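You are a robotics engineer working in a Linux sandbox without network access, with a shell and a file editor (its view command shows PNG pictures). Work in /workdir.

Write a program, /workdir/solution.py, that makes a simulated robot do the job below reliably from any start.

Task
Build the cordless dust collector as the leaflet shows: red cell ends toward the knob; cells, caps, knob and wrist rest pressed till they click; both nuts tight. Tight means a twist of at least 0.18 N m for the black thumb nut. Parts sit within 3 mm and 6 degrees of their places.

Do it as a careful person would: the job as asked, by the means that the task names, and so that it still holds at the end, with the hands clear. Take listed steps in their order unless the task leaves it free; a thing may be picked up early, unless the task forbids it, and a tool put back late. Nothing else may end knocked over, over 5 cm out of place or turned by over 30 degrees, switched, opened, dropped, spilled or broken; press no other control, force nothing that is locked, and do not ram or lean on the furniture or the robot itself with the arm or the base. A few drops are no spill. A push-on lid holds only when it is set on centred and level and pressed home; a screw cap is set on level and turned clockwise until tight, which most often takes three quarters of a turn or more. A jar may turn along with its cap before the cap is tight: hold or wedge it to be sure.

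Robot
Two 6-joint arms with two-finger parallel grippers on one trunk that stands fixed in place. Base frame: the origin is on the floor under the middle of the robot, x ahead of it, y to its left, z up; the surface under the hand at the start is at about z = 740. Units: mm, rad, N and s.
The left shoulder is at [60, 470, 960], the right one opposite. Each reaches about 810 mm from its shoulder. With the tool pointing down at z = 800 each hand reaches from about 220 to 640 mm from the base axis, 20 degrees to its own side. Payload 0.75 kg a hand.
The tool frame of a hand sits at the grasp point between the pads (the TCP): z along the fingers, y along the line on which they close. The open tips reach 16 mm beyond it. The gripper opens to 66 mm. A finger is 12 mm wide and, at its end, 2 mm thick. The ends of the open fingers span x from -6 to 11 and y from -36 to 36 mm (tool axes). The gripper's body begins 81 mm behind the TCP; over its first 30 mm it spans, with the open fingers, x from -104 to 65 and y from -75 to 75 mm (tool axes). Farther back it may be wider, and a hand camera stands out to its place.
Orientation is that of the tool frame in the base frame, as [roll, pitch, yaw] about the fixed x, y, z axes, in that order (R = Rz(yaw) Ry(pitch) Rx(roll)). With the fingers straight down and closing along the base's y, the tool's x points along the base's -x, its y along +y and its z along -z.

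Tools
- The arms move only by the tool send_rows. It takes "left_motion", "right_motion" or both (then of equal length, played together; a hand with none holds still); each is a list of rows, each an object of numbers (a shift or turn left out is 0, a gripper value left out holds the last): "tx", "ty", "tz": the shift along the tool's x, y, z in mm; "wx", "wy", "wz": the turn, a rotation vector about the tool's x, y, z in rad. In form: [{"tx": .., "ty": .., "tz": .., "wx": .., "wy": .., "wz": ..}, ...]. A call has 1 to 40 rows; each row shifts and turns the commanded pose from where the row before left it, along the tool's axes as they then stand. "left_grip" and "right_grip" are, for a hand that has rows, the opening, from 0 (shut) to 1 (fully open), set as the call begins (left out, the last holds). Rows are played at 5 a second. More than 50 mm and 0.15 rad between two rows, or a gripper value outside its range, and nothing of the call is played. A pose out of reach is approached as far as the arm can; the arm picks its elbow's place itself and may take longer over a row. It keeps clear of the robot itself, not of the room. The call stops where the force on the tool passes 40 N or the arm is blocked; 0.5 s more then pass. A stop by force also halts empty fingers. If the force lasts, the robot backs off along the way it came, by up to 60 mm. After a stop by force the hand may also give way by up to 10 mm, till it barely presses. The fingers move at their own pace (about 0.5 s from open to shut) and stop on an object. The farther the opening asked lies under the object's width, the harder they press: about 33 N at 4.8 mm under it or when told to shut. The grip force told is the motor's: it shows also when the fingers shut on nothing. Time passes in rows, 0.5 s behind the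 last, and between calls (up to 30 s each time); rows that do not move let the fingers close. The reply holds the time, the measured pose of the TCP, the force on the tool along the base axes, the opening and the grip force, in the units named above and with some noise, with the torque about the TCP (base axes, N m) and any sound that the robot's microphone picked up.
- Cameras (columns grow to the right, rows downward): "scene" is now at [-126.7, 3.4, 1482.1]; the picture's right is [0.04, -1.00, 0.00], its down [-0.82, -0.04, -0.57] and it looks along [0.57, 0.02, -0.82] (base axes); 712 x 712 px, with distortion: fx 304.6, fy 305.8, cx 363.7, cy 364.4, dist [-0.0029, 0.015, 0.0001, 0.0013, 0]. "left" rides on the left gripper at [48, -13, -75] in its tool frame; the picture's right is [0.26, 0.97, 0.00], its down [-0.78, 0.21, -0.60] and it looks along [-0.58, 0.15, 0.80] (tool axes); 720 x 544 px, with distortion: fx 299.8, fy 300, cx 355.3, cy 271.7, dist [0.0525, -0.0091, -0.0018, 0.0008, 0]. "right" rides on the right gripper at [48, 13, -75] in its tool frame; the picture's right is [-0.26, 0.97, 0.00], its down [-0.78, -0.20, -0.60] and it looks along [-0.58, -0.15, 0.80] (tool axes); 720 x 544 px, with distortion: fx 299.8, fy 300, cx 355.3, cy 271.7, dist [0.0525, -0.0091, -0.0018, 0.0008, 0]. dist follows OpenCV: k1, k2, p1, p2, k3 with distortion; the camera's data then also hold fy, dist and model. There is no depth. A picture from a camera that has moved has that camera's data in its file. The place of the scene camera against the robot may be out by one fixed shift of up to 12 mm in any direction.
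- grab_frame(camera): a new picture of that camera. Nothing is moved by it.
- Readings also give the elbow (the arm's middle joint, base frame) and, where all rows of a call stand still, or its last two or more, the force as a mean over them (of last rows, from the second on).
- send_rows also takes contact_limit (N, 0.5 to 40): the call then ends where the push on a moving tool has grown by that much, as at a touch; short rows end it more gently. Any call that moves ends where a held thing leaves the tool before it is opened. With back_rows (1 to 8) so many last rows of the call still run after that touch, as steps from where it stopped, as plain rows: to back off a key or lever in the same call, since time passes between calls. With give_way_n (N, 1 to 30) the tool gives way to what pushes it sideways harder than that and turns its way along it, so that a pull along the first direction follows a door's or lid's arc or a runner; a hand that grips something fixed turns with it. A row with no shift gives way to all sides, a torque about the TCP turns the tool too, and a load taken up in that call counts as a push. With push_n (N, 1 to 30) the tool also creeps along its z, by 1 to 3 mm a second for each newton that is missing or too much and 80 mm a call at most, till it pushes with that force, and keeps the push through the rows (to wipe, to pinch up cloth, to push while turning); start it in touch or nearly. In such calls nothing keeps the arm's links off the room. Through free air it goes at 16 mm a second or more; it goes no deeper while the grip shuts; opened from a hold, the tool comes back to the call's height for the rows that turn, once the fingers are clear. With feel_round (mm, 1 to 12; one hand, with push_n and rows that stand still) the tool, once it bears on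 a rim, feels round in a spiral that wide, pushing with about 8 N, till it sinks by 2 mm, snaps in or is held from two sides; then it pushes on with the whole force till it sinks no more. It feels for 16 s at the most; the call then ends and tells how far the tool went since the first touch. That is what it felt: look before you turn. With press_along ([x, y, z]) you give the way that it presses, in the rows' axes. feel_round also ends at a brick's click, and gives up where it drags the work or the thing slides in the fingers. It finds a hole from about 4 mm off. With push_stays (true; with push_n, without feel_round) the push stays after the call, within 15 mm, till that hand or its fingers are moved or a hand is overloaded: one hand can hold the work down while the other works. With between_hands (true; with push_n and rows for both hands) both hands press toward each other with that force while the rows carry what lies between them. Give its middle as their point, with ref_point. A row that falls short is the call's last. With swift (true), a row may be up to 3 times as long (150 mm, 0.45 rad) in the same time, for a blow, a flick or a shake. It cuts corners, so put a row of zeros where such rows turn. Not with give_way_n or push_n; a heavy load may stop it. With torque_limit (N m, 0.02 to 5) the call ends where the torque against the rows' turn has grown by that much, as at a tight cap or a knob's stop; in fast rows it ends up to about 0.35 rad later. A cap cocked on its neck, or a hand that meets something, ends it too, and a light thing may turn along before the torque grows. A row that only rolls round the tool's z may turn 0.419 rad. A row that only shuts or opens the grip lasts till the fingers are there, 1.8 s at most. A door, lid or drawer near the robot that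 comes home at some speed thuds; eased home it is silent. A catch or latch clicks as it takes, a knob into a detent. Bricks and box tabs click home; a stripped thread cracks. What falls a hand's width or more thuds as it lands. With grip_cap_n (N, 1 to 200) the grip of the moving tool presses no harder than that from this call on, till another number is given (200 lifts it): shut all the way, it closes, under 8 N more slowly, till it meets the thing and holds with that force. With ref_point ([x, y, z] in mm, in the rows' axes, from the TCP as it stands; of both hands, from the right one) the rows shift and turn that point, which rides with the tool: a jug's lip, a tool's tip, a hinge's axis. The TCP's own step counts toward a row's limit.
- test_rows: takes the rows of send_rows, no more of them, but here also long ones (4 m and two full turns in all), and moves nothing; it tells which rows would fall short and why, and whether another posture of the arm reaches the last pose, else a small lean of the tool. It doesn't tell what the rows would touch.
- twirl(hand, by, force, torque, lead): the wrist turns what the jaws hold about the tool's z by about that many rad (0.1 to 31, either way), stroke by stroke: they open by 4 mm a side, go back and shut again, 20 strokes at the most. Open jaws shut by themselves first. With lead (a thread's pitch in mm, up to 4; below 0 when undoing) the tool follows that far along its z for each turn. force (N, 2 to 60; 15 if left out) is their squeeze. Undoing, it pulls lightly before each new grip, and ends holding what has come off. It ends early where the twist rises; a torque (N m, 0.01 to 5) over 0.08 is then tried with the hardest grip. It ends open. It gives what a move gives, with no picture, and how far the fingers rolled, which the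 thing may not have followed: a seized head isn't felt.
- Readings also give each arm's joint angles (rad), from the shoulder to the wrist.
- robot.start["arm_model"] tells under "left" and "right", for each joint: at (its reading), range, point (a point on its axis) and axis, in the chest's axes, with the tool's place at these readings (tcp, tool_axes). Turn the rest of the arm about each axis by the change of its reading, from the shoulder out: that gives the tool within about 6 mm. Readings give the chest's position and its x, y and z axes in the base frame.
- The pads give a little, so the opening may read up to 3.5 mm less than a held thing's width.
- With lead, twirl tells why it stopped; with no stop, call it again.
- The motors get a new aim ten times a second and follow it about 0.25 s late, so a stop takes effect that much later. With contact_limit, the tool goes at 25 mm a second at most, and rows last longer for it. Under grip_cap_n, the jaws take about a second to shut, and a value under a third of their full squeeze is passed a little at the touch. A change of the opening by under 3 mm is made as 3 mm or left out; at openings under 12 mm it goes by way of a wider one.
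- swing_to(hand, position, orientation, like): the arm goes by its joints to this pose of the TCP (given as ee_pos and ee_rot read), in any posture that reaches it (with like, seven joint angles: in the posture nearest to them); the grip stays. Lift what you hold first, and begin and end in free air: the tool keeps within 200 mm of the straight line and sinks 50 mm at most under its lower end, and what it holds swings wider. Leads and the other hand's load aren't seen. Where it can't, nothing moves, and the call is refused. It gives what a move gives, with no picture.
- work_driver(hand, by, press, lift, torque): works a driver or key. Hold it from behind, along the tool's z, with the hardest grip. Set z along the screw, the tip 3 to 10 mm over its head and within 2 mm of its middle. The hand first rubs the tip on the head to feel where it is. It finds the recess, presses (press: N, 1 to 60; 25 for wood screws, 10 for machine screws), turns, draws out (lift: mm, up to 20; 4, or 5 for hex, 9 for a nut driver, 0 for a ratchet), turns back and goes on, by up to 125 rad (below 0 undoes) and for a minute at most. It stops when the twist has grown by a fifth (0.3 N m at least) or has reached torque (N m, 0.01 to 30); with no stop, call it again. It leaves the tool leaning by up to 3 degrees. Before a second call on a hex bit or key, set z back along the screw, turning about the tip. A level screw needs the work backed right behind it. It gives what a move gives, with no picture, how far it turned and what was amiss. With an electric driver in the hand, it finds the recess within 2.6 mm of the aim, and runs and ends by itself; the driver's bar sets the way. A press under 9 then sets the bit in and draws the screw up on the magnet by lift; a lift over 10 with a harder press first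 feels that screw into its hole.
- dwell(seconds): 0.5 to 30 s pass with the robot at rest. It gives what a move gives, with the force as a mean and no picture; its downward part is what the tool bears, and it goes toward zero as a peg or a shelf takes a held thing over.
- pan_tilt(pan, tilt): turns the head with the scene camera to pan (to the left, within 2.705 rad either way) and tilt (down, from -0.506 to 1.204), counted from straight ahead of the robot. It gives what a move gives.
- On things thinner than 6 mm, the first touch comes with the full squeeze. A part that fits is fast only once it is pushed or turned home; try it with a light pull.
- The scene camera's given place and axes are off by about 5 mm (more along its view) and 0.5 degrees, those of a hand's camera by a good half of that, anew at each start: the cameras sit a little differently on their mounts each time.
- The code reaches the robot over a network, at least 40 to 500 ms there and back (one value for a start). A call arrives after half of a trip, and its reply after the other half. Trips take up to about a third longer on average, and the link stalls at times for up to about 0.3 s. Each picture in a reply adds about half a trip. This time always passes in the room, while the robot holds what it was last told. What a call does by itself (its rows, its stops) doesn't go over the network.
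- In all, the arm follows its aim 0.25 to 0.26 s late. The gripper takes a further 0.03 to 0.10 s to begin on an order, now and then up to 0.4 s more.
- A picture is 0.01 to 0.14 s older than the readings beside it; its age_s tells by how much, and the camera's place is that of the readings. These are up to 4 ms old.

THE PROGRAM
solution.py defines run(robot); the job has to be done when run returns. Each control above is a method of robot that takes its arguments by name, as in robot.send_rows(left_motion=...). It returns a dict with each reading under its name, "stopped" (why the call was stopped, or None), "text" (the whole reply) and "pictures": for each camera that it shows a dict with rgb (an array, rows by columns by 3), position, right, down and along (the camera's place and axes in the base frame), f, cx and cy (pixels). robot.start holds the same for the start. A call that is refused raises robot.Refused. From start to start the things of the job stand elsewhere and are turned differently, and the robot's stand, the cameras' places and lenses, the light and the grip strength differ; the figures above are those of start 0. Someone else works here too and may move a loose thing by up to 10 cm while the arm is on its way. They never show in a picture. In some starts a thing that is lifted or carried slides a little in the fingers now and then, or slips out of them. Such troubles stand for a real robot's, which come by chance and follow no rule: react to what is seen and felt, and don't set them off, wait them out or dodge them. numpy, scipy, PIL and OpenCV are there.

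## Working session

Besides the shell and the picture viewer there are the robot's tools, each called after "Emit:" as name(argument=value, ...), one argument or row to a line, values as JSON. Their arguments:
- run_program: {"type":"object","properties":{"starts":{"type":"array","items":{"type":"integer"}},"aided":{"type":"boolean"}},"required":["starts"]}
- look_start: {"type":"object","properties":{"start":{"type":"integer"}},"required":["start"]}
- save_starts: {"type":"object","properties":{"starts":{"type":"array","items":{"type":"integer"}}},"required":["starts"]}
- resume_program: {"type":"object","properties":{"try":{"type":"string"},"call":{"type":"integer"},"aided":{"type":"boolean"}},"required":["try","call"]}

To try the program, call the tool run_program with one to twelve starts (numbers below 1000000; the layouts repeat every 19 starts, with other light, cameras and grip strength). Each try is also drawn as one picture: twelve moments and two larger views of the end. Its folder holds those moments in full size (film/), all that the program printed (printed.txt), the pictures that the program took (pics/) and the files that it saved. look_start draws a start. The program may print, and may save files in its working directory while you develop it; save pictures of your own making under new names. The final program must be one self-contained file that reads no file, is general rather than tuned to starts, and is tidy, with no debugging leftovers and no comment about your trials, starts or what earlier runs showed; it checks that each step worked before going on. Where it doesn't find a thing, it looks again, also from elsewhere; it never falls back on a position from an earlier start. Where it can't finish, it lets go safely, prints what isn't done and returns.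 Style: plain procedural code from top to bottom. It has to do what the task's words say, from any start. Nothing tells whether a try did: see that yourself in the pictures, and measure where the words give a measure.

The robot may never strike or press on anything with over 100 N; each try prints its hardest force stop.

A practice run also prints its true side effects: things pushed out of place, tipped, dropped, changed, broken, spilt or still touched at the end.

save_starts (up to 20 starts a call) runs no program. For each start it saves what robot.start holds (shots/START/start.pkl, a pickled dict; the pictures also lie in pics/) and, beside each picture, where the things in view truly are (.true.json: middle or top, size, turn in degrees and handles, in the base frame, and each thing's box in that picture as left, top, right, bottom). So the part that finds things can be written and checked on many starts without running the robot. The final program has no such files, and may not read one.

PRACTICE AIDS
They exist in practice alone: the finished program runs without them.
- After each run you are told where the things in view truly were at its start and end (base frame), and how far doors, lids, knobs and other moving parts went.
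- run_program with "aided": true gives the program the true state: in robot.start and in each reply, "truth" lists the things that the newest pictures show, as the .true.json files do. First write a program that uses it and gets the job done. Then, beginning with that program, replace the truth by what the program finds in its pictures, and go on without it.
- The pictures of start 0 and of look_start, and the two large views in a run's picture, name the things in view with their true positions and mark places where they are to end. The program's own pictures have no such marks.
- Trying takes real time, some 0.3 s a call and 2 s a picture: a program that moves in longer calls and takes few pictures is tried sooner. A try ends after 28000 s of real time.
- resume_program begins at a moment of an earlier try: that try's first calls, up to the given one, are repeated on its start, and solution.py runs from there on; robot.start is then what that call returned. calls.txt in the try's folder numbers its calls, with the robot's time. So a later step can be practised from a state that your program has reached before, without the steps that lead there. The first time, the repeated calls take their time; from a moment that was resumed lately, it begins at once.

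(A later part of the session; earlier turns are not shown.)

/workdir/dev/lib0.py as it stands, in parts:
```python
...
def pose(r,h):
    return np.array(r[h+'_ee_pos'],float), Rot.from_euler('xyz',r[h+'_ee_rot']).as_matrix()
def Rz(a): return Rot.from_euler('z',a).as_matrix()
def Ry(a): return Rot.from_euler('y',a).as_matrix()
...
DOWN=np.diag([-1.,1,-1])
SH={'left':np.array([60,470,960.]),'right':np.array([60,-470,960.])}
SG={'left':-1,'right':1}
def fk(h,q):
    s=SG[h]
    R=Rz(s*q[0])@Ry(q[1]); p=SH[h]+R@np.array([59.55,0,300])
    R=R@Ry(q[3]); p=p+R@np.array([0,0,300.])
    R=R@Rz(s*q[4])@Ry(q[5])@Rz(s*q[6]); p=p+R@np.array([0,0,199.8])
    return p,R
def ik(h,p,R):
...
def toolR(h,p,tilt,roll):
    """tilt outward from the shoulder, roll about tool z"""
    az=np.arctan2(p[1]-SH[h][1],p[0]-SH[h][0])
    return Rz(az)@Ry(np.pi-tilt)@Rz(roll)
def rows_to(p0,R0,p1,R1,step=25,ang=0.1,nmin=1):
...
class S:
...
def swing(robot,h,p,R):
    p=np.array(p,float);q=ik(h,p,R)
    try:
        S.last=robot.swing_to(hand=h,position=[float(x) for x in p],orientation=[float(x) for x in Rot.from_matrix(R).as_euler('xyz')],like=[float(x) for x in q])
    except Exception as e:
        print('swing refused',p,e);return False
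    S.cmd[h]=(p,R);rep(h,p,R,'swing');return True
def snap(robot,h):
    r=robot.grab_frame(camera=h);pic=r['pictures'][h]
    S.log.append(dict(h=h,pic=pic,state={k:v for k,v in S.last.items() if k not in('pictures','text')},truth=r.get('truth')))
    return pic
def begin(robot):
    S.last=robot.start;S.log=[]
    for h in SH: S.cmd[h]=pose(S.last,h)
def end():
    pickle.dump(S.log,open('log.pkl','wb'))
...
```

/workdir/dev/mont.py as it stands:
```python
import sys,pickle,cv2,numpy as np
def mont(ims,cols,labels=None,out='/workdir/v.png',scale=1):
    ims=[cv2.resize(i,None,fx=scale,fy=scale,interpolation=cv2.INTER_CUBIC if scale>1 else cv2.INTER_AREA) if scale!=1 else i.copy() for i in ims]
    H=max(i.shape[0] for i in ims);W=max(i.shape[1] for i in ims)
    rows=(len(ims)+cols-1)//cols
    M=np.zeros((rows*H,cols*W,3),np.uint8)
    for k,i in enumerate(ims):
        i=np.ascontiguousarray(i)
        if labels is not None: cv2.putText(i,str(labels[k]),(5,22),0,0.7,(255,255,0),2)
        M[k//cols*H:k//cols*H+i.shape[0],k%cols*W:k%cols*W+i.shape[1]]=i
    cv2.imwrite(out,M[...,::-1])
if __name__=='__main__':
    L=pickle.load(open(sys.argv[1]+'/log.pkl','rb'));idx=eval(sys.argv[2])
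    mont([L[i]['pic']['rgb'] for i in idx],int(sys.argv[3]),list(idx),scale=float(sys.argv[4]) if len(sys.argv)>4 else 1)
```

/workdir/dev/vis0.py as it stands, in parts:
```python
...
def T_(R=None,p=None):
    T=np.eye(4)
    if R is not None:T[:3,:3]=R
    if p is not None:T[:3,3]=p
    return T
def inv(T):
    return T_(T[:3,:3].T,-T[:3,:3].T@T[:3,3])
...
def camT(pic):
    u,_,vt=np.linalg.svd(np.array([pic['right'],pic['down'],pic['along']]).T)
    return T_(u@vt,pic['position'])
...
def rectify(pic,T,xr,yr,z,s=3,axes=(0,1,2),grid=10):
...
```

Emit:
run_program(
  starts=[0],
)

```text
start 0: the program ran to its end; ended at 113 s after 82 calls; force stops 0; side effects: none; picture: runs/005_start0/film.png
truly, at the start (base frame, mm): collector base middle [431.0, 62.0, 793.0], turned -88.0 degrees; fan rotor middle [539.0, -160.0, 753.0], turned -90.0 degrees; fan rotor middle [538.0, -248.0, 753.0], turned -90.0 degrees; fan rotor middle [538.0, -336.0, 753.0], turned -90.0 degrees; fan housing middle [543.0, 372.0, 780.0], turned -88.0 degrees; pleated filter middle [431.0, 368.0, 764.0], turned -88.0 degrees; collector grille middle [323.0, 365.0, 760.0], turned -88.0 degrees; rotor cap middle [464.0, -140.0, 751.0], turned -90.0 degrees; rotor cap middle [464.0, -183.0, 751.0], turned -90.0 degrees; rotor cap middle [464.0, -226.0, 751.0], turned -90.0 degrees; battery cell middle [392.0, -160.0, 757.0], turned -90.0 degrees; battery cell middle [392.0, -248.0, 757.0], turned -90.0 degrees; battery cell middle [459.0, -413.0, 749.0], turned 8.0 degrees; black thumb nut middle [366.0, -366.0, 751.0], turned -24.0 degrees; black thumb nut middle [463.0, -313.0, 751.0], turned -90.0 degrees; wrist rest middle [303.0, -247.0, 767.0], turned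 -90.0 degrees
truly, at the end (base frame, mm): collector base middle [431.0, 62.0, 793.0], turned -88.0 degrees; fan rotor middle [539.0, -160.0, 753.0], turned -90.0 degrees; fan rotor middle [538.0, -248.0, 753.0], turned -90.0 degrees; fan rotor middle [538.0, -336.0, 753.0], turned -90.0 degrees; fan housing middle [543.0, 372.0, 780.0], turned -88.0 degrees; pleated filter middle [431.0, 368.0, 764.0], turned -88.0 degrees; collector grille middle [323.0, 365.0, 760.0], turned -88.0 degrees; rotor cap middle [464.0, -140.0, 751.0], turned -90.0 degrees; rotor cap middle [464.0, -183.0, 751.0], turned -90.0 degrees; rotor cap middle [464.0, -226.0, 751.0], turned -90.0 degrees; battery cell middle [392.0, -160.0, 757.0], turned -90.0 degrees; battery cell middle [392.0, -248.0, 757.0], turned -90.0 degrees; battery cell middle [459.0, -413.0, 749.0], turned 8.0 degrees; black thumb nut middle [366.0, -366.0, 751.0], turned -24.0 degrees; black thumb nut middle [463.0, -313.0, 751.0], turned -90.0 degrees; wrist rest middle [303.0, -247.0, 767.0], turned -90.0 degrees
9 -16.3  25.1 -17.6  19.4] [ -6.  -17.5  13.2] [-0.8, -1.0, 2.1] 65.2
step 17 [ 23.  -12.  -15.3  21.9 -13.3  17.3] [ -5.8 -15.8  12.1] [0.3, -0.1, 3.1] 66.0
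step 14 [ 17.5 -12.   -7.7  18.8 -14.6  12.4] [ -4.7 -12.1   9.6] [-1.2, -1.2, 3.0] 66.8
step 11 [16.7 -6.4 -4.9 11.8 -9.9 12.7] [-5.  -9.6  5.5] [-2.4, 1.0, 1.4] 67.6
step 8 [14.9 -3.3 -0.3 10.  -7.6  9.5] [-5.5 -7.3  2.2] [-2.8, 2.4, 1.7] 68.4
step 5 [10.1  1.   0.3  7.5 -5.4  4.7] [-4.  -4.8 -0.3] [-2.1, 0.6, 2.2] 69.2
step 2 [ 9.2  3.3  0.2  5.  -0.6  2.7] [-4.1 -3.5 -1.7] [-1.6, -0.8, 2.0] 70.0
step -1 [ 3.9  3.4  6.7  1.8 -0.1 -0.3] [-3.2  0.2 -3.9] [0.3, -0.9, 2.3] 70.8
step -4 [ 1.9  6.5  8.2 -2.2  6.3 -5.4] [-3.3  2.7 -6.3] [-2.0, 1.8, 1.0] 71.7
step -7 [-1.5 11.9  9.6 -3.5 16.4 -8.8] [ -3.8   6.  -10. ] [-1.1, -0.1, 1.8] 72.5
goto left [400. 100. 930.] err [ -4.3   6.2 -21.2] [ 2.05  1.83 -0.16] dq [-2 28  0 23  0 -3 -7] None [1.4, 0.2, -4.4] 73.5
dither 6 2 30 [-0.6 11.9 17.6 -2.6  1.5  3.1] [ -4.    5.4 -11.8] [1.5, -1.4, -0.7] 76.1
goto left [400. 100. 870.] err [-1.9  2.8 -2.3] [0.65 0.48 0.03] dq [-1  0  0  4 -2  9  0] None [0.4, 0.2, 3.4] 77.1
dither 6 2 -30 [-0.1 15.7 18.2 -3.7 -3.9 -0.4] [ -3.7   4.9 -13.6] [0.4, -1.6, -1.1] 79.7
goto left [400. 100. 930.] err [ -4.    5.8 -20.2] [ 2.03  1.6  -0.11] dq [-1 28  0 20 -3 -1 -2] None [1.1, -0.9, -4.7] 80.7
dither 10 2 30 [-2.9 19.1  8.3 -1.1 -3.4 -2.1] [ -1.    3.5 -12.1] [3.6, -2.6, -0.1] 84.5
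goto left [400. 100. 870.] err [-1.1  2.9 -4.3] [0.61 0.52 0.13] dq [-2  5  0  4  0  6 -2] None [1.0, -1.2, 3.2] 85.5
dither 10 2 -30 [ 1.6 15.5  9.7 -0.3  2.8 -1.1] [ -3.7   2.9 -11.1] [4.7, -4.5, 0.0] 89.3
goto left [400. 100. 930.] err [ -5.1   4.9 -21. ] [ 1.92  1.72 -0.05] dq [ 1 26  0 23  0 -4 -2] None [0.8, -1.0, -5.3] 90.3
dither 16 2 30 [ 0.4 18.6 12.2  1.1 -1.8 -5.2] [ -3.5   3.3 -13.2] [1.3, -2.3, -2.0] 95.7
goto left [400. 100. 870.] err [-2.5  1.8 -3.4] [ 0.61  0.52 -0.28] dq [ 1  4  0  4  2  6 -5] None [-0.1, 0.0, 2.9] 96.7
dither 16 2 -30 [ 3.4 16.9  5.3 -3.5  1.8 -1.1] [ -3.    1.5 -10.3] [1.4, -1.4, 0.1] 102.1
goto left [400. 100. 930.] err [ -5.4   4.3 -21.7] [ 2.21  1.75 -0.34] dq [ 3 31  0 18 -3 -1 -2] None [2.0, 0.1, -4.5] 103.1
dither 10 3 30 [-0.2 11.5 11.4  6.  -1.9 -7. ] [-3.3  2.4 -9.4] [2.0, -4.3, 1.3] 107.5
goto left [400. 100. 870.] err [-2.8  1.5 -2.7] [ 0.29  0.53 -0.23] dq [-1  0  0  6  7  4 -9] None [-0.4, -0.5, 3.3] 108.5
dither 10 3 -30 [-2.2 13.6 11.1  5.9  4.3 -6.9] [ -3.4   4.  -10.7] [-0.3, -0.1, -1.8] 113.0
```

```bash
cd /workdir; head -47 runs/005_start0/printed.txt | cut -c1-130; python3 dev/mont.py runs/005_start0 "[0,2,4,5,7,9]" 3 0.8
```

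```text
swing left [400. 100. 900.] err [-3.1 -0.3 -5.1] [0.53 0.61 0.09] dq [5 8 0 3 0 5 5] None [-0.1, -2.0, 2.1] 1.8
swing right [ 420. -150.  900.] err [ 0.4 -3.  -3.9] [-0.46  0.66 -0.49] dq [-6  8  0  0  0  7  3] None [1.0, 0.6, 3.6] 3.5
1 66.0 0.1
0.75 49.9 0.0
0.5 33.0 0.1
0.25 16.9 0.0
0 0.0 25.6
1 66.0 0.1
0.75 49.9 0.1
0.5 33.0 0.0
0.25 16.1 0.1
0 0.0 25.8
swing right [ 350. -300.  950.] err [ 0.2  1.5 -8. ] [-0.5   0.86  0.67] dq [  4  24   0  -1   2  -4 -10] None [6.3, 4.2, 0.1] 19.
goto left [400. 100. 930.] err [ -5.1   3.7 -21.6] [2.01 2.05 0.08] dq [ 3 35  0 13  0  2  3] None [-0.3, -1.1, -4.2] 20.9
goto left [400. 100. 900.] err [-3.2  1.4 -3.8] [ 0.66  0.72 -0.02] dq [ 3  5  0  3  0 10  2] None [-0.1, -0.9, 2.4] 21.9
arr [2.5 4.1 3.8 1.2 9.2 1.6] [-3.2  1.4 -3.8] [-0.1, -0.9, 2.4] 21.9
dwell [2.4 4.3 5.2 0.5 7.5 4. ] [-3.2  1.6 -4.3] [-0.1, -1.1, 3.7] 23.0
dwell [2.6 4.5 7.  0.4 5.4 4.2] [-3.4  1.7 -4.9] [-0.6, -0.5, 2.0] 24.6
dwell [2.3 5.5 6.2 0.5 7.4 3.8] [-3.4  1.9 -5.2] [-0.1, -0.6, 2.4] 27.2
dwell [1.8 6.6 8.6 0.7 4.8 3.3] [-3.5  2.3 -6.4] [-2.5, 1.7, 1.9] 32.8
dwell [1.9 8.1 9.3 0.7 4.5 3.3] [-3.7  2.5 -7.4] [-1.3, 1.3, 1.7] 43.4
step 2 [ 1.8  8.3  9.2 -0.1  2.6  1.8] [-3.3  2.3 -7.3] [-2.6, 2.5, 1.2] 44.2
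step 4 [ 1.7  9.7  7.3  0.7 -0.1  3.1] [-2.7  1.5 -7.3] [-2.6, 3.4, 0.9] 45.0
step 6 [1.6 9.8 6.8 2.7 0.3 3.6] [-2.8  1.3 -7.2] [-3.5, 5.0, -0.5] 45.8
step 8 [ 1.2  8.7  6.4 10.3 -3.2  3. ] [-2.9  0.  -6.3] [-3.0, 3.5, -0.9] 46.6
step 10 [  2.3   8.6   6.3  11.7 -12.    4.9] [-2.3 -1.8 -5.7] [2.1, -1.0, -0.1] 47.4
step 12 [ 8.   8.4 -0.7 12.1 -4.9 10.2] [-3.9 -4.4 -3.7] [-2.1, 3.1, -2.4] 48.2
step 14 [ 8.3  9.  -1.2 10.6 -9.  11.4] [-3.2 -5.  -3.6] [-1.9, 2.5, -1.9] 49.0
step 16 [11.   8.3 -5.3 10.9 -7.3 16.7] [-3.6 -6.7 -2. ] [-0.5, 4.1, -3.3] 49.8
step 18 [ 13.4   8.9  -7.6   8.9 -10.5  22.1] [-3.4 -8.3 -1.3] [0.0, 1.5, -2.7] 50.6
step 20 [ 13.5   8.4  -8.5  19.2 -16.5  18.9] [ -3.6 -10.4  -0.4] [-0.2, -0.4, -2.4] 51.4
step 22 [ 14.9   8.6  -9.7  22.1 -20.5  19.2] [ -3.7 -12.    0.2] [3.1, -0.8, -2.4] 52.2
step 24 [ 17.8   8.1 -14.4  23.5 -15.5  21. ] [ -4.6 -13.5   1.7] [0.3, 1.3, -3.4] 53.0
step 26 [ 20.7   4.2 -13.7  19.9 -24.4  29.7] [ -4.2 -15.4   4. ] [5.1, -4.7, -1.8] 53.8
step 28 [ 21.2   3.  -13.8  28.6 -27.2  25.1] [ -4.9 -16.9   4.9] [3.4, -4.2, -5.1] 54.6
step 30 [ 24.5  -0.7 -13.9  27.5 -25.5  28. ] [ -6.1 -17.8   6.7] [4.1, -3.2, -3.7] 55.4
step 32 [ 26.2  -5.8 -15.   30.6 -29.6  31.9] [ -6.2 -19.7  10. ] [3.0, -4.1, -3.8] 56.2
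step 34 [ 26.7  -5.9 -15.9  33.1 -28.7  30.7] [ -6.6 -20.2  10.3] [1.1, 0.1, -4.0] 57.1
step 36 [ 28.1  -6.4 -22.8  36.5 -26.5  31.5] [ -6.4 -22.3  12.8] [0.4, 0.4, -3.5] 57.9
step 38 [ 33.1  -8.6 -23.1  35.9 -30.5  40.2] [ -7.7 -24.6  14.3] [0.9, 0.4, -4.4] 58.8
step 40 [ 33.2 -12.7 -26.8  38.6 -32.8  39. ] [ -6.9 -26.2  17.9] [5.2, -3.9, -3.0] 59.6
step 38 [ 34.1 -13.4 -25.1  37.8 -42.8  39.9] [ -6.2 -27.4  18.4] [5.4, -5.6, -0.6] 60.4
step 35 [ 33.  -12.9 -26.9  39.8 -32.3  33.3] [ -7.  -26.2  18. ] [1.2, -2.4, -0.8] 61.2
step 32 [ 33.7 -13.3 -25.2  37.8 -33.5  33.4] [ -7.2 -26.   17.7] [3.3, -4.7, 0.0] 62.0
step 29 [ 32.9 -13.6 -24.5  34.1 -26.5  30.9] [ -7.5 -24.3  17.1] [1.4, -3.3, 1.7] 62.8
step 26 [ 31.5 -13.5 -23.9  28.7 -23.9  29.7] [ -6.8 -22.8  16.6] [2.2, -3.1, 1.7] 63.6
step 23 [ 28.5 -13.4 -20.4  23.5 -16.1  26. ] [ -6.7 -19.4  14.8] [-1.5, 0.0, 1.9] 64.4
```

View /workdir/v.png

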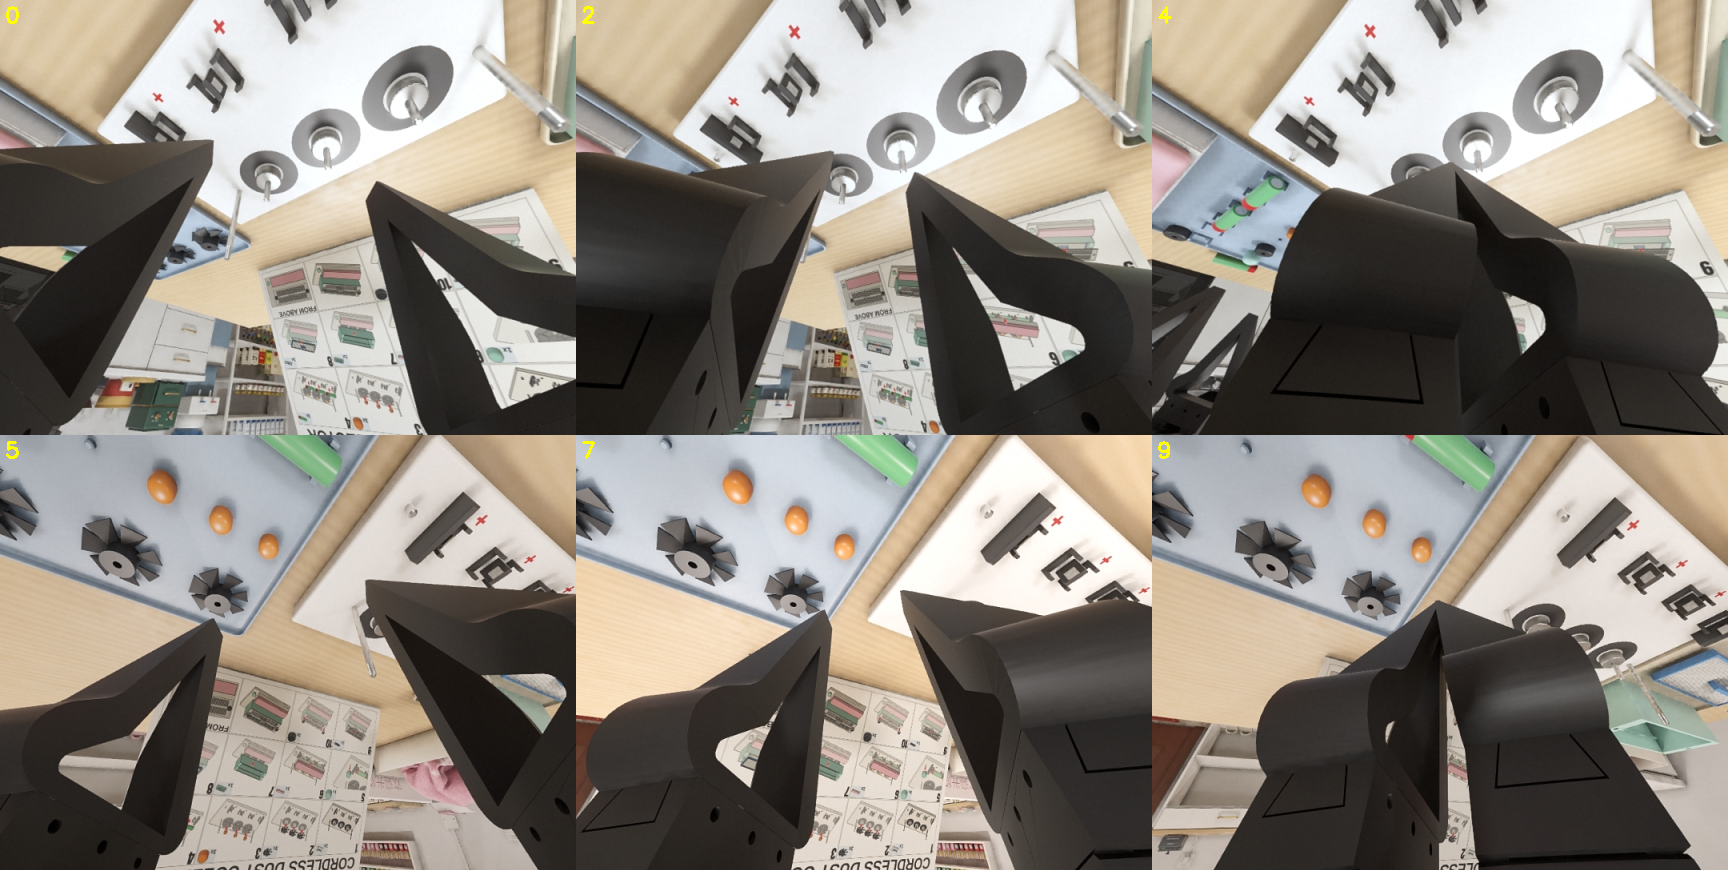

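```bash
cd /workdir; cat dev/lib0.py > solution.py; cat >> solution.py <<'EOF'
D=[]
def jgo(robot,h,p,R,tag):
    p0,R0=S.cmd[h];qb=ik(h,*pose(S.last,h))
    rows=rows_to(p0,R0,p,R)
    S.last=robot.send_rows(**{h+'_motion':rows});S.cmd[h]=(p,R)
    D.append(dict(h=h,c=ik(h,p,R),qb=qb,q=np.array(S.last[h+'_joint angles']),q2=ik(h,*pose(S.last,h)),F=S.last[h+'_wrist_force'],M=S.last[h+'_ft_torque'],stop=S.last['stopped']))
def run(robot):
    begin(robot)
    rng=np.random.default_rng(1)
    import io,contextlib
    with contextlib.redirect_stdout(io.StringIO()):
      for h in('left','right'):
        o='right' if h=='left' else 'left'
        swing(robot,o,[300,-380*SG[o],1000],DOWN)
        for p,t in(([330,330,890],0),([450,300,890],0),([400,100,890],0),([420,30,890],.2),([540,130,900],.4),([300,100,900],0)):
            p=np.array(p,float)*[1,-SG[h],1];q0=ik(h,p,toolR(h,p,t,0));q0[4]=rng.uniform(-.2,.2);q0[6]=rng.uniform(-2,2)
            swing(robot,h,*fk(h,q0))
            for i in range(8):
                q=q0+rng.choice([-1,1],7)*np.array([.03,.025,0,.025,.04,.04,.06])*rng.uniform(.7,1,7)
                jgo(robot,h,*fk(h,q),'')
    if abs(robot.start['left_ee_pos'][0]-280.7)<1:
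        swing(robot,'right',[300,-380,1000],DOWN)
        for roll in(0,np.pi/2):
            swing(robot,'left',[350,130,900],DOWN@Rz(roll))
            p=np.array([370,-90,940.]);swing(robot,'right',p,toolR('right',p,0.75,0)@Rz(0))
            snap(robot,'right');snap(robot,'scene')
            p=np.array([350,-60,900.]);swing(robot,'right',p,Rz(np.pi/2)@Ry(np.pi-0.6))
            snap(robot,'right')
            swing(robot,'right',[300,-300,1000],DOWN)
    pickle.dump(D,open('D.pkl','wb'))
    end()
EOF
```

```text
(no output)
```

Emit:
run_program(
  starts=[0,2,6],
)

```text
start 0: the program ran to its end; ended at 133 s after 125 calls; force stops 0; side effects: none; picture: runs/006_start0/film.png
truly, at the start (base frame, mm): collector base middle [431.0, 62.0, 793.0], turned -88.0 degrees; fan rotor middle [539.0, -160.0, 753.0], turned -90.0 degrees; fan rotor middle [538.0, -248.0, 753.0], turned -90.0 degrees; fan rotor middle [538.0, -336.0, 753.0], turned -90.0 degrees; fan housing middle [543.0, 372.0, 780.0], turned -88.0 degrees; pleated filter middle [431.0, 368.0, 764.0], turned -88.0 degrees; collector grille middle [323.0, 365.0, 760.0], turned -88.0 degrees; rotor cap middle [464.0, -140.0, 751.0], turned -90.0 degrees; rotor cap middle [464.0, -183.0, 751.0], turned -90.0 degrees; rotor cap middle [464.0, -226.0, 751.0], turned -90.0 degrees; battery cell middle [392.0, -160.0, 757.0], turned -90.0 degrees; battery cell middle [392.0, -248.0, 757.0], turned -90.0 degrees; battery cell middle [459.0, -413.0, 749.0], turned 8.0 degrees; black thumb nut middle [366.0, -366.0, 751.0], turned -24.0 degrees; black thumb nut middle [463.0, -313.0, 751.0], turned -90.0 degrees; wrist rest middle [303.0, -247.0, 767.0], turned -90.0 degrees
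truly, at the end (base frame, mm): collector base middle [431.0, 62.0, 793.0], turned -88.0 degrees; fan rotor middle [539.0, -160.0, 753.0], turned -90.0 degrees; fan rotor middle [538.0, -248.0, 753.0], turned -90.0 degrees; fan rotor middle [538.0, -336.0, 753.0], turned -90.0 degrees; fan housing middle [543.0, 372.0, 780.0], turned -88.0 degrees; pleated filter middle [431.0, 368.0, 764.0], turned -88.0 degrees; collector grille middle [323.0, 365.0, 760.0], turned -88.0 degrees; rotor cap middle [464.0, -140.0, 751.0], turned -90.0 degrees; rotor cap middle [464.0, -183.0, 751.0], turned -90.0 degrees; rotor cap middle [464.0, -226.0, 751.0], turned -90.0 degrees; battery cell middle [392.0, -160.0, 757.0], turned -90.0 degrees; battery cell middle [392.0, -248.0, 757.0], turned -90.0 degrees; battery cell middle [459.0, -413.0, 749.0], turned 8.0 degrees; black thumb nut middle [366.0, -366.0, 751.0], turned -24.0 degrees; black thumb nut middle [463.0, -313.0, 751.0], turned -90.0 degrees; wrist rest middle [303.0, -247.0, 767.0], turned -90.0 degrees
swing right [ 300. -380. 1000.] err [ 0.3  1.8 -3.8] [-0.09  0.8  -0.09] dq [ 2 15  0 -1  5  0  4] None [5.6, 3.7, 1.9] 116.5
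swing left [350. 130. 900.] err [-3.3  5.1 -6.8] [ 1.01  0.8  -0.1 ] dq [-3  6  0 17  0  1 -5] None [-4.3, 6.5, 0.8] 118.0
swing right [370. -90. 940.] err [-2.1 -6.4 -9.8] [-1.09  1.2  -0.35] dq [-6  4  0 17  5  5 -3] None [-4.5, -3.3, 1.8] 120.1
swing right [350. -60. 900.] err [-6.4 -3.6 -9.6] [-1.26  0.75  0.08] dq [  8   5   0  20 -11  -5  10] None [-6.7, -5.5, 1.4] 122.1
swing right [ 300. -300. 1000.] err [-0.6  1.8 -6.3] [-0.61  0.91  0.61] dq [ 5 18  0  2  2 -2 -5] None [5.9, 3.8, 0.6] 124.4
swing left [350. 130. 900.] err [-2.3  3.9 -7.3] [1.03 0.78 0.48] dq [-3  9  0 12 -2  1  8] None [-3.7, 4.8, 0.7] 126.4
swing right [370. -90. 940.] err [ 0.4 -2.8 -5. ] [-0.6   0.8  -0.35] dq [-6  6  0  1 10  8 -7] None [-0.8, 0.4, 3.5] 128.4
swing right [350. -60. 900.] err [-6.2 -3.2 -9.5] [-1.26  0.75 -0.09] dq [  8   5   0  20 -14  -7  16] None [-5.7, -5.0, 0.7] 130.4
swing right [ 300. -300. 1000.] err [-0.4  2.6 -5.8] [-0.44  0.8   0.72] dq [ 7 18  0  2  3 -3 -7] None [5.5, 4.1, 1.6] 132.7

start 2: the program ran to its end; ended at 126 s after 110 calls; force stops 0; side effects: none; picture: runs/006_start2/film.png
truly, at the start (base frame, mm): collector base middle [425.0, 92.0, 793.0], turned -174.0 degrees; fan rotor middle [515.0, -86.0, 749.0], turned 49.0 degrees; fan rotor middle [547.0, -259.0, 753.0], turned -90.0 degrees; fan rotor middle [547.0, -347.0, 753.0], turned -90.0 degrees; fan housing middle [536.0, 365.0, 780.0], turned -88.0 degrees; pleated filter middle [424.0, 361.0, 764.0], turned -88.0 degrees; collector grille middle [316.0, 356.0, 760.0], turned -88.0 degrees; rotor cap middle [472.0, -152.0, 751.0], turned -90.0 degrees; rotor cap middle [472.0, -195.0, 751.0], turned -90.0 degrees; rotor cap middle [472.0, -238.0, 751.0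], turned -90.0 degrees; battery cell middle [400.0, -172.0, 757.0], turned -90.0 degrees; battery cell middle [400.0, -260.0, 757.0], turned -90.0 degrees; battery cell middle [400.0, -348.0, 757.0], turned -90.0 degrees; black thumb nut middle [472.0, -282.0, 751.0], turned -90.0 degrees; black thumb nut middle [472.0, -325.0, 751.0], turned -90.0 degrees; wrist rest middle [312.0, -260.0, 767.0], turned -90.0 degrees
truly, at the end (base frame, mm): collector base middle [425.0, 92.0, 793.0], turned -174.0 degrees; fan rotor middle [515.0, -86.0, 749.0], turned 49.0 degrees; fan rotor middle [547.0, -259.0, 753.0], turned -90.0 degrees; fan rotor middle [547.0, -347.0, 753.0], turned -90.0 degrees; fan housing middle [536.0, 365.0, 780.0], turned -88.0 degrees; pleated filter middle [424.0, 361.0, 764.0], turned -88.0 degrees; collector grille middle [316.0, 356.0, 760.0], turned -88.0 degrees; rotor cap middle [472.0, -152.0, 751.0], turned -90.0 degrees; rotor cap middle [472.0, -195.0, 751.0], turned -90.0 degrees; rotor cap middle [472.0, -238.0, 751.0], turned -90.0 degrees; battery cell middle [400.0, -172.0, 757.0], turned -90.0 degrees; battery cell middle [400.0, -260.0, 757.0], turned -90.0 degrees; battery cell middle [400.0, -348.0, 757.0], turned -90.0 degrees; black thumb nut middle [472.0, -282.0, 751.0], turned -90.0 degrees; black thumb nut middle [472.0, -325.0, 751.0], turned -90.0 degrees; wrist rest middle [312.0, -260.0, 767.0], turned -90.0 degrees

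start 6: the program ran to its end; ended at 113 s after 110 calls; force stops 0; side effects: none; picture: runs/006_start6/film.png
truly, at the start (base frame, mm): collector base middle [488.0, 145.0, 793.0], turned -86.0 degrees; fan rotor middle [694.0, -142.0, 749.0], turned -98.0 degrees; fan rotor middle [597.0, -159.0, 753.0], turned -90.0 degrees; fan rotor middle [597.0, -247.0, 753.0], turned -90.0 degrees; fan housing middle [593.0, 449.0, 780.0], turned -92.0 degrees; pleated filter middle [481.0, 453.0, 764.0], turned -92.0 degrees; collector grille middle [373.0, 457.0, 760.0], turned -92.0 degrees; rotor cap middle [522.0, -52.0, 751.0], turned -90.0 degrees; rotor cap middle [522.0, -95.0, 751.0], turned -90.0 degrees; rotor cap middle [522.0, -138.0, 751.0], turned -90.0 degrees; battery cell middle [450.0, -72.0, 757.0], turned -90.0 degrees; battery cell middle [450.0, -160.0, 757.0], turned -90.0 degrees; battery cell middle [451.0, -248.0, 757.0], turned -90.0 degrees; black thumb nut middle [522.0, -181.0, 751.0], turned -90.0 degrees; black thumb nut middle [522.0, -225.0, 751.0], turned -90.0 degrees; wrist rest middle [362.0, -160.0, 767.0], turned -90.0 degrees
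truly, at the end (base frame, mm): collector base middle [488.0, 145.0, 793.0], turned -86.0 degrees; fan rotor middle [694.0, -142.0, 749.0], turned -98.0 degrees; fan rotor middle [597.0, -159.0, 753.0], turned -90.0 degrees; fan rotor middle [597.0, -247.0, 753.0], turned -90.0 degrees; fan housing middle [593.0, 449.0, 780.0], turned -92.0 degrees; pleated filter middle [481.0, 453.0, 764.0], turned -92.0 degrees; collector grille middle [373.0, 457.0, 760.0], turned -92.0 degrees; rotor cap middle [522.0, -52.0, 751.0], turned -90.0 degrees; rotor cap middle [522.0, -95.0, 751.0], turned -90.0 degrees; rotor cap middle [522.0, -138.0, 751.0], turned -90.0 degrees; battery cell middle [450.0, -72.0, 757.0], turned -90.0 degrees; battery cell middle [450.0, -160.0, 757.0], turned -90.0 degrees; battery cell middle [451.0, -248.0, 757.0], turned -90.0 degrees; black thumb nut middle [522.0, -181.0, 751.0], turned -90.0 degrees; black thumb nut middle [522.0, -225.0, 751.0], turned -90.0 degrees; wrist rest middle [362.0, -160.0, 767.0], turned -90.0 degrees
```

```bash
cd /workdir; ls runs
```

```text
002_start2
003_start0
004_start0
005_start0
006_start0
006_start2
006_start6
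```

```bash
cd /workdir/dev; cat > id0.py <<'EOF'
from vis0 import *
np.set_printoptions(suppress=True,linewidth=160,precision=2)
J6=[0,1,3,4,5,6]
def jac(h,q):
    p,R=fk(h,q);J=[]
    for j in J6:
        d=np.zeros(7);d[j]=1e-5;p2,R2=fk(h,q+d);J.append(np.r_[(p2-p)/1000,Rot.from_matrix(R2@R.T).as_rotvec()]/1e-5)
    return np.array(J).T
for s in(0,2,6):
  D=pickle.load(open(f'../runs/006_start{s}/D.pkl','rb'))
  for h in SH:
    d=[x for x in D if x['h']==h and abs(x['c']-x['q']).max()<.1]
    q=np.array([x['q'] for x in d]);e=(q-np.array([x['c'] for x in d]))[:,J6];mv=(q-np.array([x['qb'] for x in d]))[:,J6]
    tau=np.array([jac(h,x['q']).T@np.r_[x['F'],x['M']] for x in d])
    a2=q[:,1]+.196;a3=q[:,1]+q[:,3];a5=a3+q[:,5]
    print(s,h,len(d))
    for j in range(6):
        G={1:[np.sin(a2),np.sin(a3),np.sin(a5)],2:[np.sin(a3),np.sin(a5)],4:[np.sin(a5)]}.get(j,[])
        A=np.array([np.ones(len(d))]+G).T
        k=abs(mv[:,j])>.015
        A1=np.c_[-np.sign(mv[:,j]),A][k];x=np.linalg.lstsq(A1,e[k,j]*1000,rcond=None)[0];r=A1@x-e[k,j]*1000
        A2=np.c_[e[:,j],A];y=np.linalg.lstsq(A2,tau[:,j],rcond=None)[0]
        print('  j',j,'band,sag',x,'rms',r.std().round(1),'| K',y[0].round(1),'sag',-y[1:]/y[0]*1000,'rms',(A2@y-tau[:,j]).std().round(3),'tau sd',tau[:,j].std().round(2))
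EOF
python3 id0.py; python3 mont.py ../runs/006_start0 "[0,2,3,5]" 2 0.9
```

```text
0 left 48
  j 0 band,sag [3.57 0.27] rms 2.4 | K 22.5 sag [2.92] rms 0.262 tau sd 0.28
  j 1 band,sag [ 12.72  80.75  50.97 -98.28  -3.42] rms 2.4 | K 22.2 sag [ 1862.13   673.31 -2462.56   -98.51] rms 0.707 tau sd 1.03
  j 2 band,sag [  6.85 -19.39  30.75   0.53] rms 5.6 | K 161.5 sag [-3.45 15.08 -0.14] rms 1.327 tau sd 1.81
  j 3 band,sag [ 4.49 -0.87] rms 2.6 | K 11.6 sag [1.38] rms 0.15 tau sd 0.16
  j 4 band,sag [4.03 0.13 4.4 ] rms 3.4 | K 60.2 sag [ 7.57 10.21] rms 1.137 tau sd 1.17
  j 5 band,sag [ 7.05 -0.71] rms 3.6 | K 11.0 sag [-0.87] rms 0.058 tau sd 0.09
0 right 48
  j 0 band,sag [3.05 0.5 ] rms 2.3 | K 21.3 sag [1.23] rms 0.318 tau sd 0.33
  j 1 band,sag [11.56  3.51  8.55  9.54  7.91] rms 3.5 | K 15.6 sag [ 2591.66   958.23 -3463.72   -84.5 ] rms 0.944 tau sd 1.19
  j 2 band,sag [  8.29 -20.2   34.18  -1.41] rms 4.5 | K 224.6 sag [-10.28  22.16   5.52] rms 1.127 tau sd 2.21
  j 3 band,sag [ 3.14 -0.85] rms 2.2 | K 3.3 sag [8.52] rms 0.185 tau sd 0.18
  j 4 band,sag [ 3.78  1.1  -5.39] rms 4.3 | K -10.4 sag [-1.68 47.07] rms 1.401 tau sd 1.4
  j 5 band,sag [ 6.61 -0.7 ] rms 3.5 | K 12.6 sag [0.05] rms 0.06 tau sd 0.1
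2 left 48
  j 0 band,sag [ 3.01 -0.67] rms 2.4 | K 37.1 sag [0.07] rms 0.287 tau sd 0.32
  j 1 band,sag [  13.41  270.09  108.32 -345.85    5.71] rms 1.7 | K 24.4 sag [ 2231.43   759.53 -2931.62   -29.22] rms 0.901 tau sd 1.22
  j 2 band,sag [  8.71 -25.72  39.43 -13.98] rms 3.8 | K 209.9 sag [-11.02  22.43  -3.68] rms 1.179 tau sd 2.2
  j 3 band,sag [ 3.92 -0.61] rms 3.1 | K 5.2 sag [-1.89] rms 0.163 tau sd 0.16
  j 4 band,sag [ 4.42  1.18 -1.72] rms 3.9 | K 25.9 sag [12.52 34.44] rms 1.34 tau sd 1.35
  j 5 band,sag [ 6.92 -1.12] rms 3.4 | K 11.0 sag [-1.7] rms 0.043 tau sd 0.08
2 right 48
  j 0 band,sag [3.11 0.17] rms 2.6 | K 22.5 sag [0.18] rms 0.269 tau sd 0.28
  j 1 band,sag [ 10.67 -29.87  -2.3   53.44  13.22] rms 2.7 | K 36.2 sag [ 618.55  252.84 -828.11  -26.38] rms 0.855 tau sd 1.07
  j 2 band,sag [  7.61  23.85 -18.6    7.87] rms 3.9 | K 172.3 sag [12.05 -3.91  6.32] rms 1.427 tau sd 1.93
  j 3 band,sag [4.48 0.07] rms 2.7 | K 4.9 sag [-0.86] rms 0.158 tau sd 0.16
  j 4 band,sag [ 3.86  1.03 -1.74] rms 4.3 | K 32.3 sag [ 3.81 -9.13] rms 1.27 tau sd 1.28
  j 5 band,sag [ 6.56 -1.59] rms 3.5 | K 10.6 sag [-1.54] rms 0.056 tau sd 0.09
6 left 48
  j 0 band,sag [3.22 0.55] rms 2.1 | K 31.5 sag [1.16] rms 0.284 tau sd 0.31
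  j 1 band,sag [  12.33  165.6    74.48 -210.19   -0.04] rms 2.3 | K 21.4 sag [ 1872.57   657.76 -2470.52   -55.28] rms 0.743 tau sd 1.0
  j 2 band,sag [  7.26 -45.76  62.03  -5.23] rms 4.3 | K 158.6 sag [ 3.    9.07 15.82] rms 1.193 tau sd 1.75
  j 3 band,sag [ 4.76 -1.3 ] rms 3.5 | K 10.2 sag [-1.08] rms 0.18 tau sd 0.19
  j 4 band,sag [ 5.53  1.25 -6.98] rms 3.9 | K 21.4 sag [21.57 34.51] rms 1.128 tau sd 1.14
  j 5 band,sag [ 7.56 -0.07] rms 4.7 | K 10.0 sag [-0.67] rms 0.067 tau sd 0.1
6 right 48
  j 0 band,sag [2.14 0.86] rms 2.9 | K 41.9 sag [0.89] rms 0.381 tau sd 0.41
  j 1 band,sag [ 11.75  30.68  23.77 -30.98   7.41] rms 3.2 | K 34.6 sag [ 659.84  265.7  -886.18  -11.65] rms 0.778 tau sd 1.0
  j 2 band,sag [ 7.67  9.07  2.14 -4.81] rms 4.0 | K 175.3 sag [4.06 6.57 1.04] rms 1.22 tau sd 1.82
  j 3 band,sag [ 4.28 -1.06] rms 2.4 | K 11.8 sag [-0.28] rms 0.19 tau sd 0.2
  j 4 band,sag [3.5  1.12 8.4 ] rms 3.7 | K 49.5 sag [1.15 2.4 ] rms 1.179 tau sd 1.2
  j 5 band,sag [ 6.54 -0.39] rms 4.0 | K 9.7 sag [-0.48] rms 0.051 tau sd 0.08
```

View /workdir/v.png

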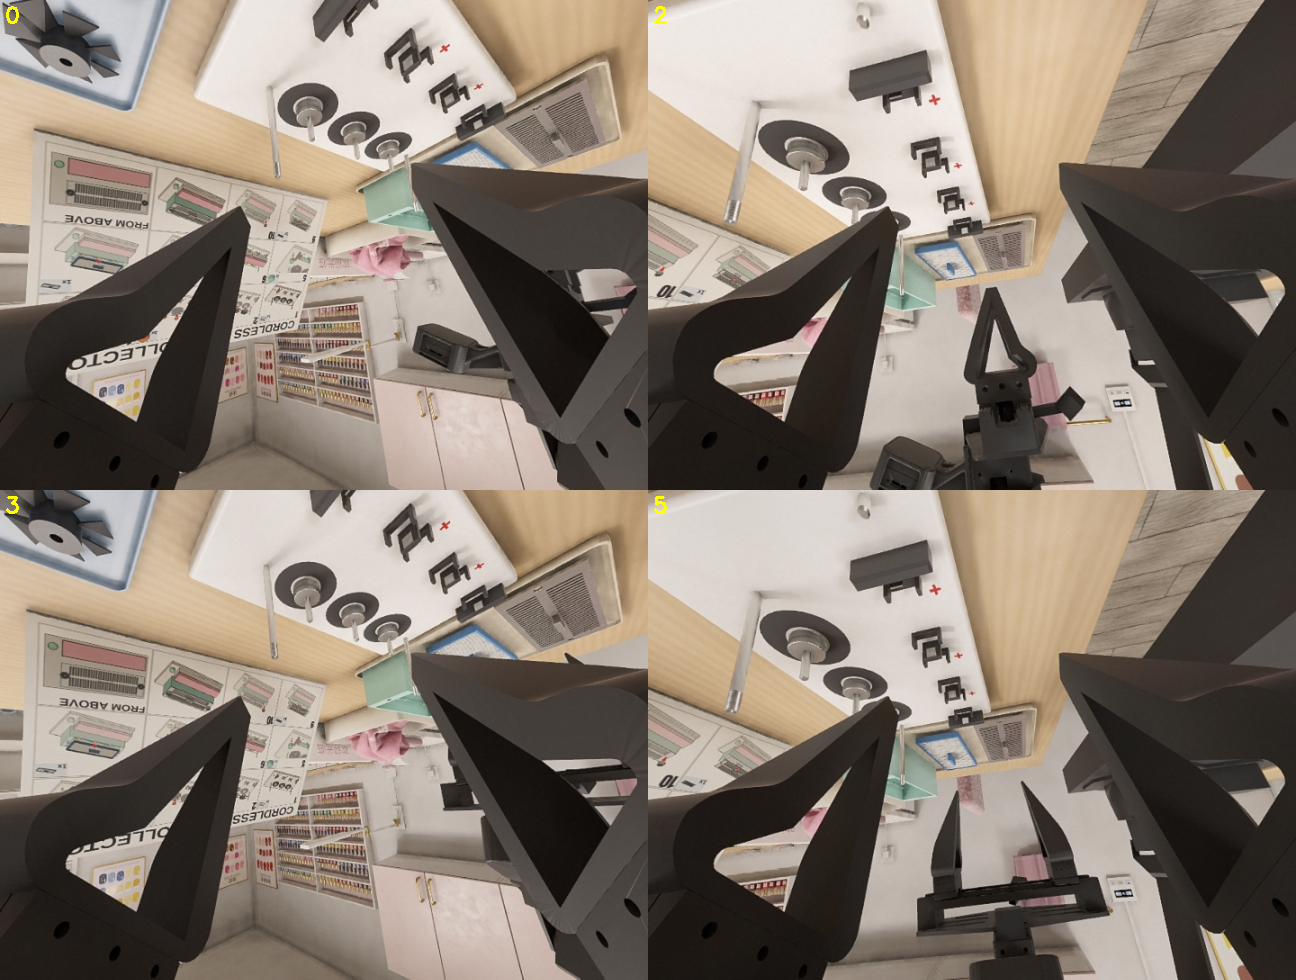

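```bash
cd /workdir/dev; cat > id1.py <<'EOF'
from vis0 import *
np.set_printoptions(suppress=True,linewidth=160,precision=2)
J6=[0,1,3,4,5,6]
def jac(h,q):
    p,R=fk(h,q);J=[]
    for j in J6:
        d=np.zeros(7);d[j]=1e-5;p2,R2=fk(h,q+d);J.append(np.r_[(p2-p)/1000,Rot.from_matrix(R2@R.T).as_rotvec()]/1e-5)
    return np.array(J).T
for s in(0,2,6):
  D=pickle.load(open(f'../runs/006_start{s}/D.pkl','rb'))
  for h in SH:
    d=[x for x in D if x['h']==h and abs(x['c']-x['q']).max()<.1]
    q=np.array([x['q'] for x in d]);e=(q-np.array([x['c'] for x in d]))[:,J6];mv=(q-np.array([x['qb'] for x in d]))[:,J6]
    Js=np.array([jac(h,x['q']) for x in d]);F=np.array([x['F'] for x in d]);M=np.array([x['M'] for x in d])
    a2=q[:,1]+.196;a3=q[:,1]+q[:,3];a5=a3+q[:,5]
    def f(x,mode):
        sag=np.zeros_like(e);sag[:,4]=x[8]*np.sin(a5);sag[:,2]=x[7]*np.sin(a3);sag[:,1]=x[6]*np.sin(a2)+x[9]*np.sin(a3)
        tau=(e-sag/1000)*x[:6]
        r=[]
        for J,t,f_ in zip(Js,tau,F):
            if mode==0: w=np.linalg.solve(J.T,t)[:3]
            if mode==1: w=np.linalg.lstsq(J[:3].T,t,rcond=None)[0]
            r.append(w-f_)
        return np.ravel(r)
    for mode in(0,1):
        r=least_squares(f,np.r_[43,265,227,10,37,10,10,10,1,10.],args=(mode,));print(s,h,mode,r.x,r.fun.std().round(2))
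EOF
python3 id1.py
```

```text
0 left 0 [ 26.18 103.58  66.43 -76.81 -89.96   9.17  10.34   8.47   1.42  10.07] 2.14
0 left 1 [  29.97  129.18  196.56   66.02  178.02 -894.27   12.19   12.86    9.35   12.18] 2.38
0 right 0 [ 10.12  94.71  97.43 205.09 -89.86  24.15   5.56   9.41   4.94  11.31] 1.72
0 right 1 [   21.87   116.81   279.05    10.97   104.78 -2421.72    13.62    11.08    15.09     7.17] 2.23
2 left 0 [ 33.22  98.73  92.94 -67.55 -83.72  16.08  11.02   9.    -9.28   9.58] 1.91
2 left 1 [  46.42  135.62  260.22    0.73  142.18 1825.59   10.28   11.91   -5.85   11.75] 2.23
2 right 0 [  8.55 126.21  77.57  75.15 -91.1   13.13  16.8    7.86   4.92   6.77] 2.09
2 right 1 [  23.14  149.97  218.85    1.43  174.52 -395.67   18.76   10.09    7.23    6.4 ] 2.55
6 left 0 [ 36.84 108.48  75.46 -52.   -82.93  12.36   9.6    8.83  16.52   7.71] 1.82
6 left 1 [ 40.65 133.67 236.57  58.69 194.72 966.37  23.8   13.74  24.02   3.49] 1.92
6 right 0 [  38.94  100.49   81.48  -89.11 -106.17   12.84   16.41    9.64    9.5     4.77] 1.88
6 right 1 [  52.26  122.33  227.82   19.97  181.54 -618.2    21.3    11.58    9.62    2.68] 2.16
```

```bash
cd /workdir/dev; python3 - <<'EOF'
from vis0 import *
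L=pickle.load(open('../runs/005_start0/log.pkl','rb'))
L2=pickle.load(open('../runs/006_start0/log.pkl','rb'))
def tool(l,h):
    p,R=pose(l['state'],h);return T_(R,p)
ims=[]
for i,sg in((0,1),(0,-1),(5,-1),(5,1)):
    l=L[i];h=l['h'];C=inv(tool(l,h))@camT(l['pic'])
    ims.append(rectify(l['pic'],C,(-30,45),(-75,25),sg*33,5,axes=(0,2,1),grid=10))
a=np.hstack(ims)
B=T_(np.eye(3),[0,0,0])
ims=[]
l=L2[2];C=inv(tool(l,'left'))@camT(l['pic']);ims.append(rectify(l['pic'],C,(-130,100),(-160,30),-40,3,axes=(0,2,1),grid=10))
l=L2[5];C=inv(tool(l,'left'))@camT(l['pic']);ims.append(rectify(l['pic'],C,(-100,100),(-160,30),0,3,axes=(1,2,0),grid=10))
mont([a,np.hstack(ims)],1)
EOF
```

```text
(no output)
```

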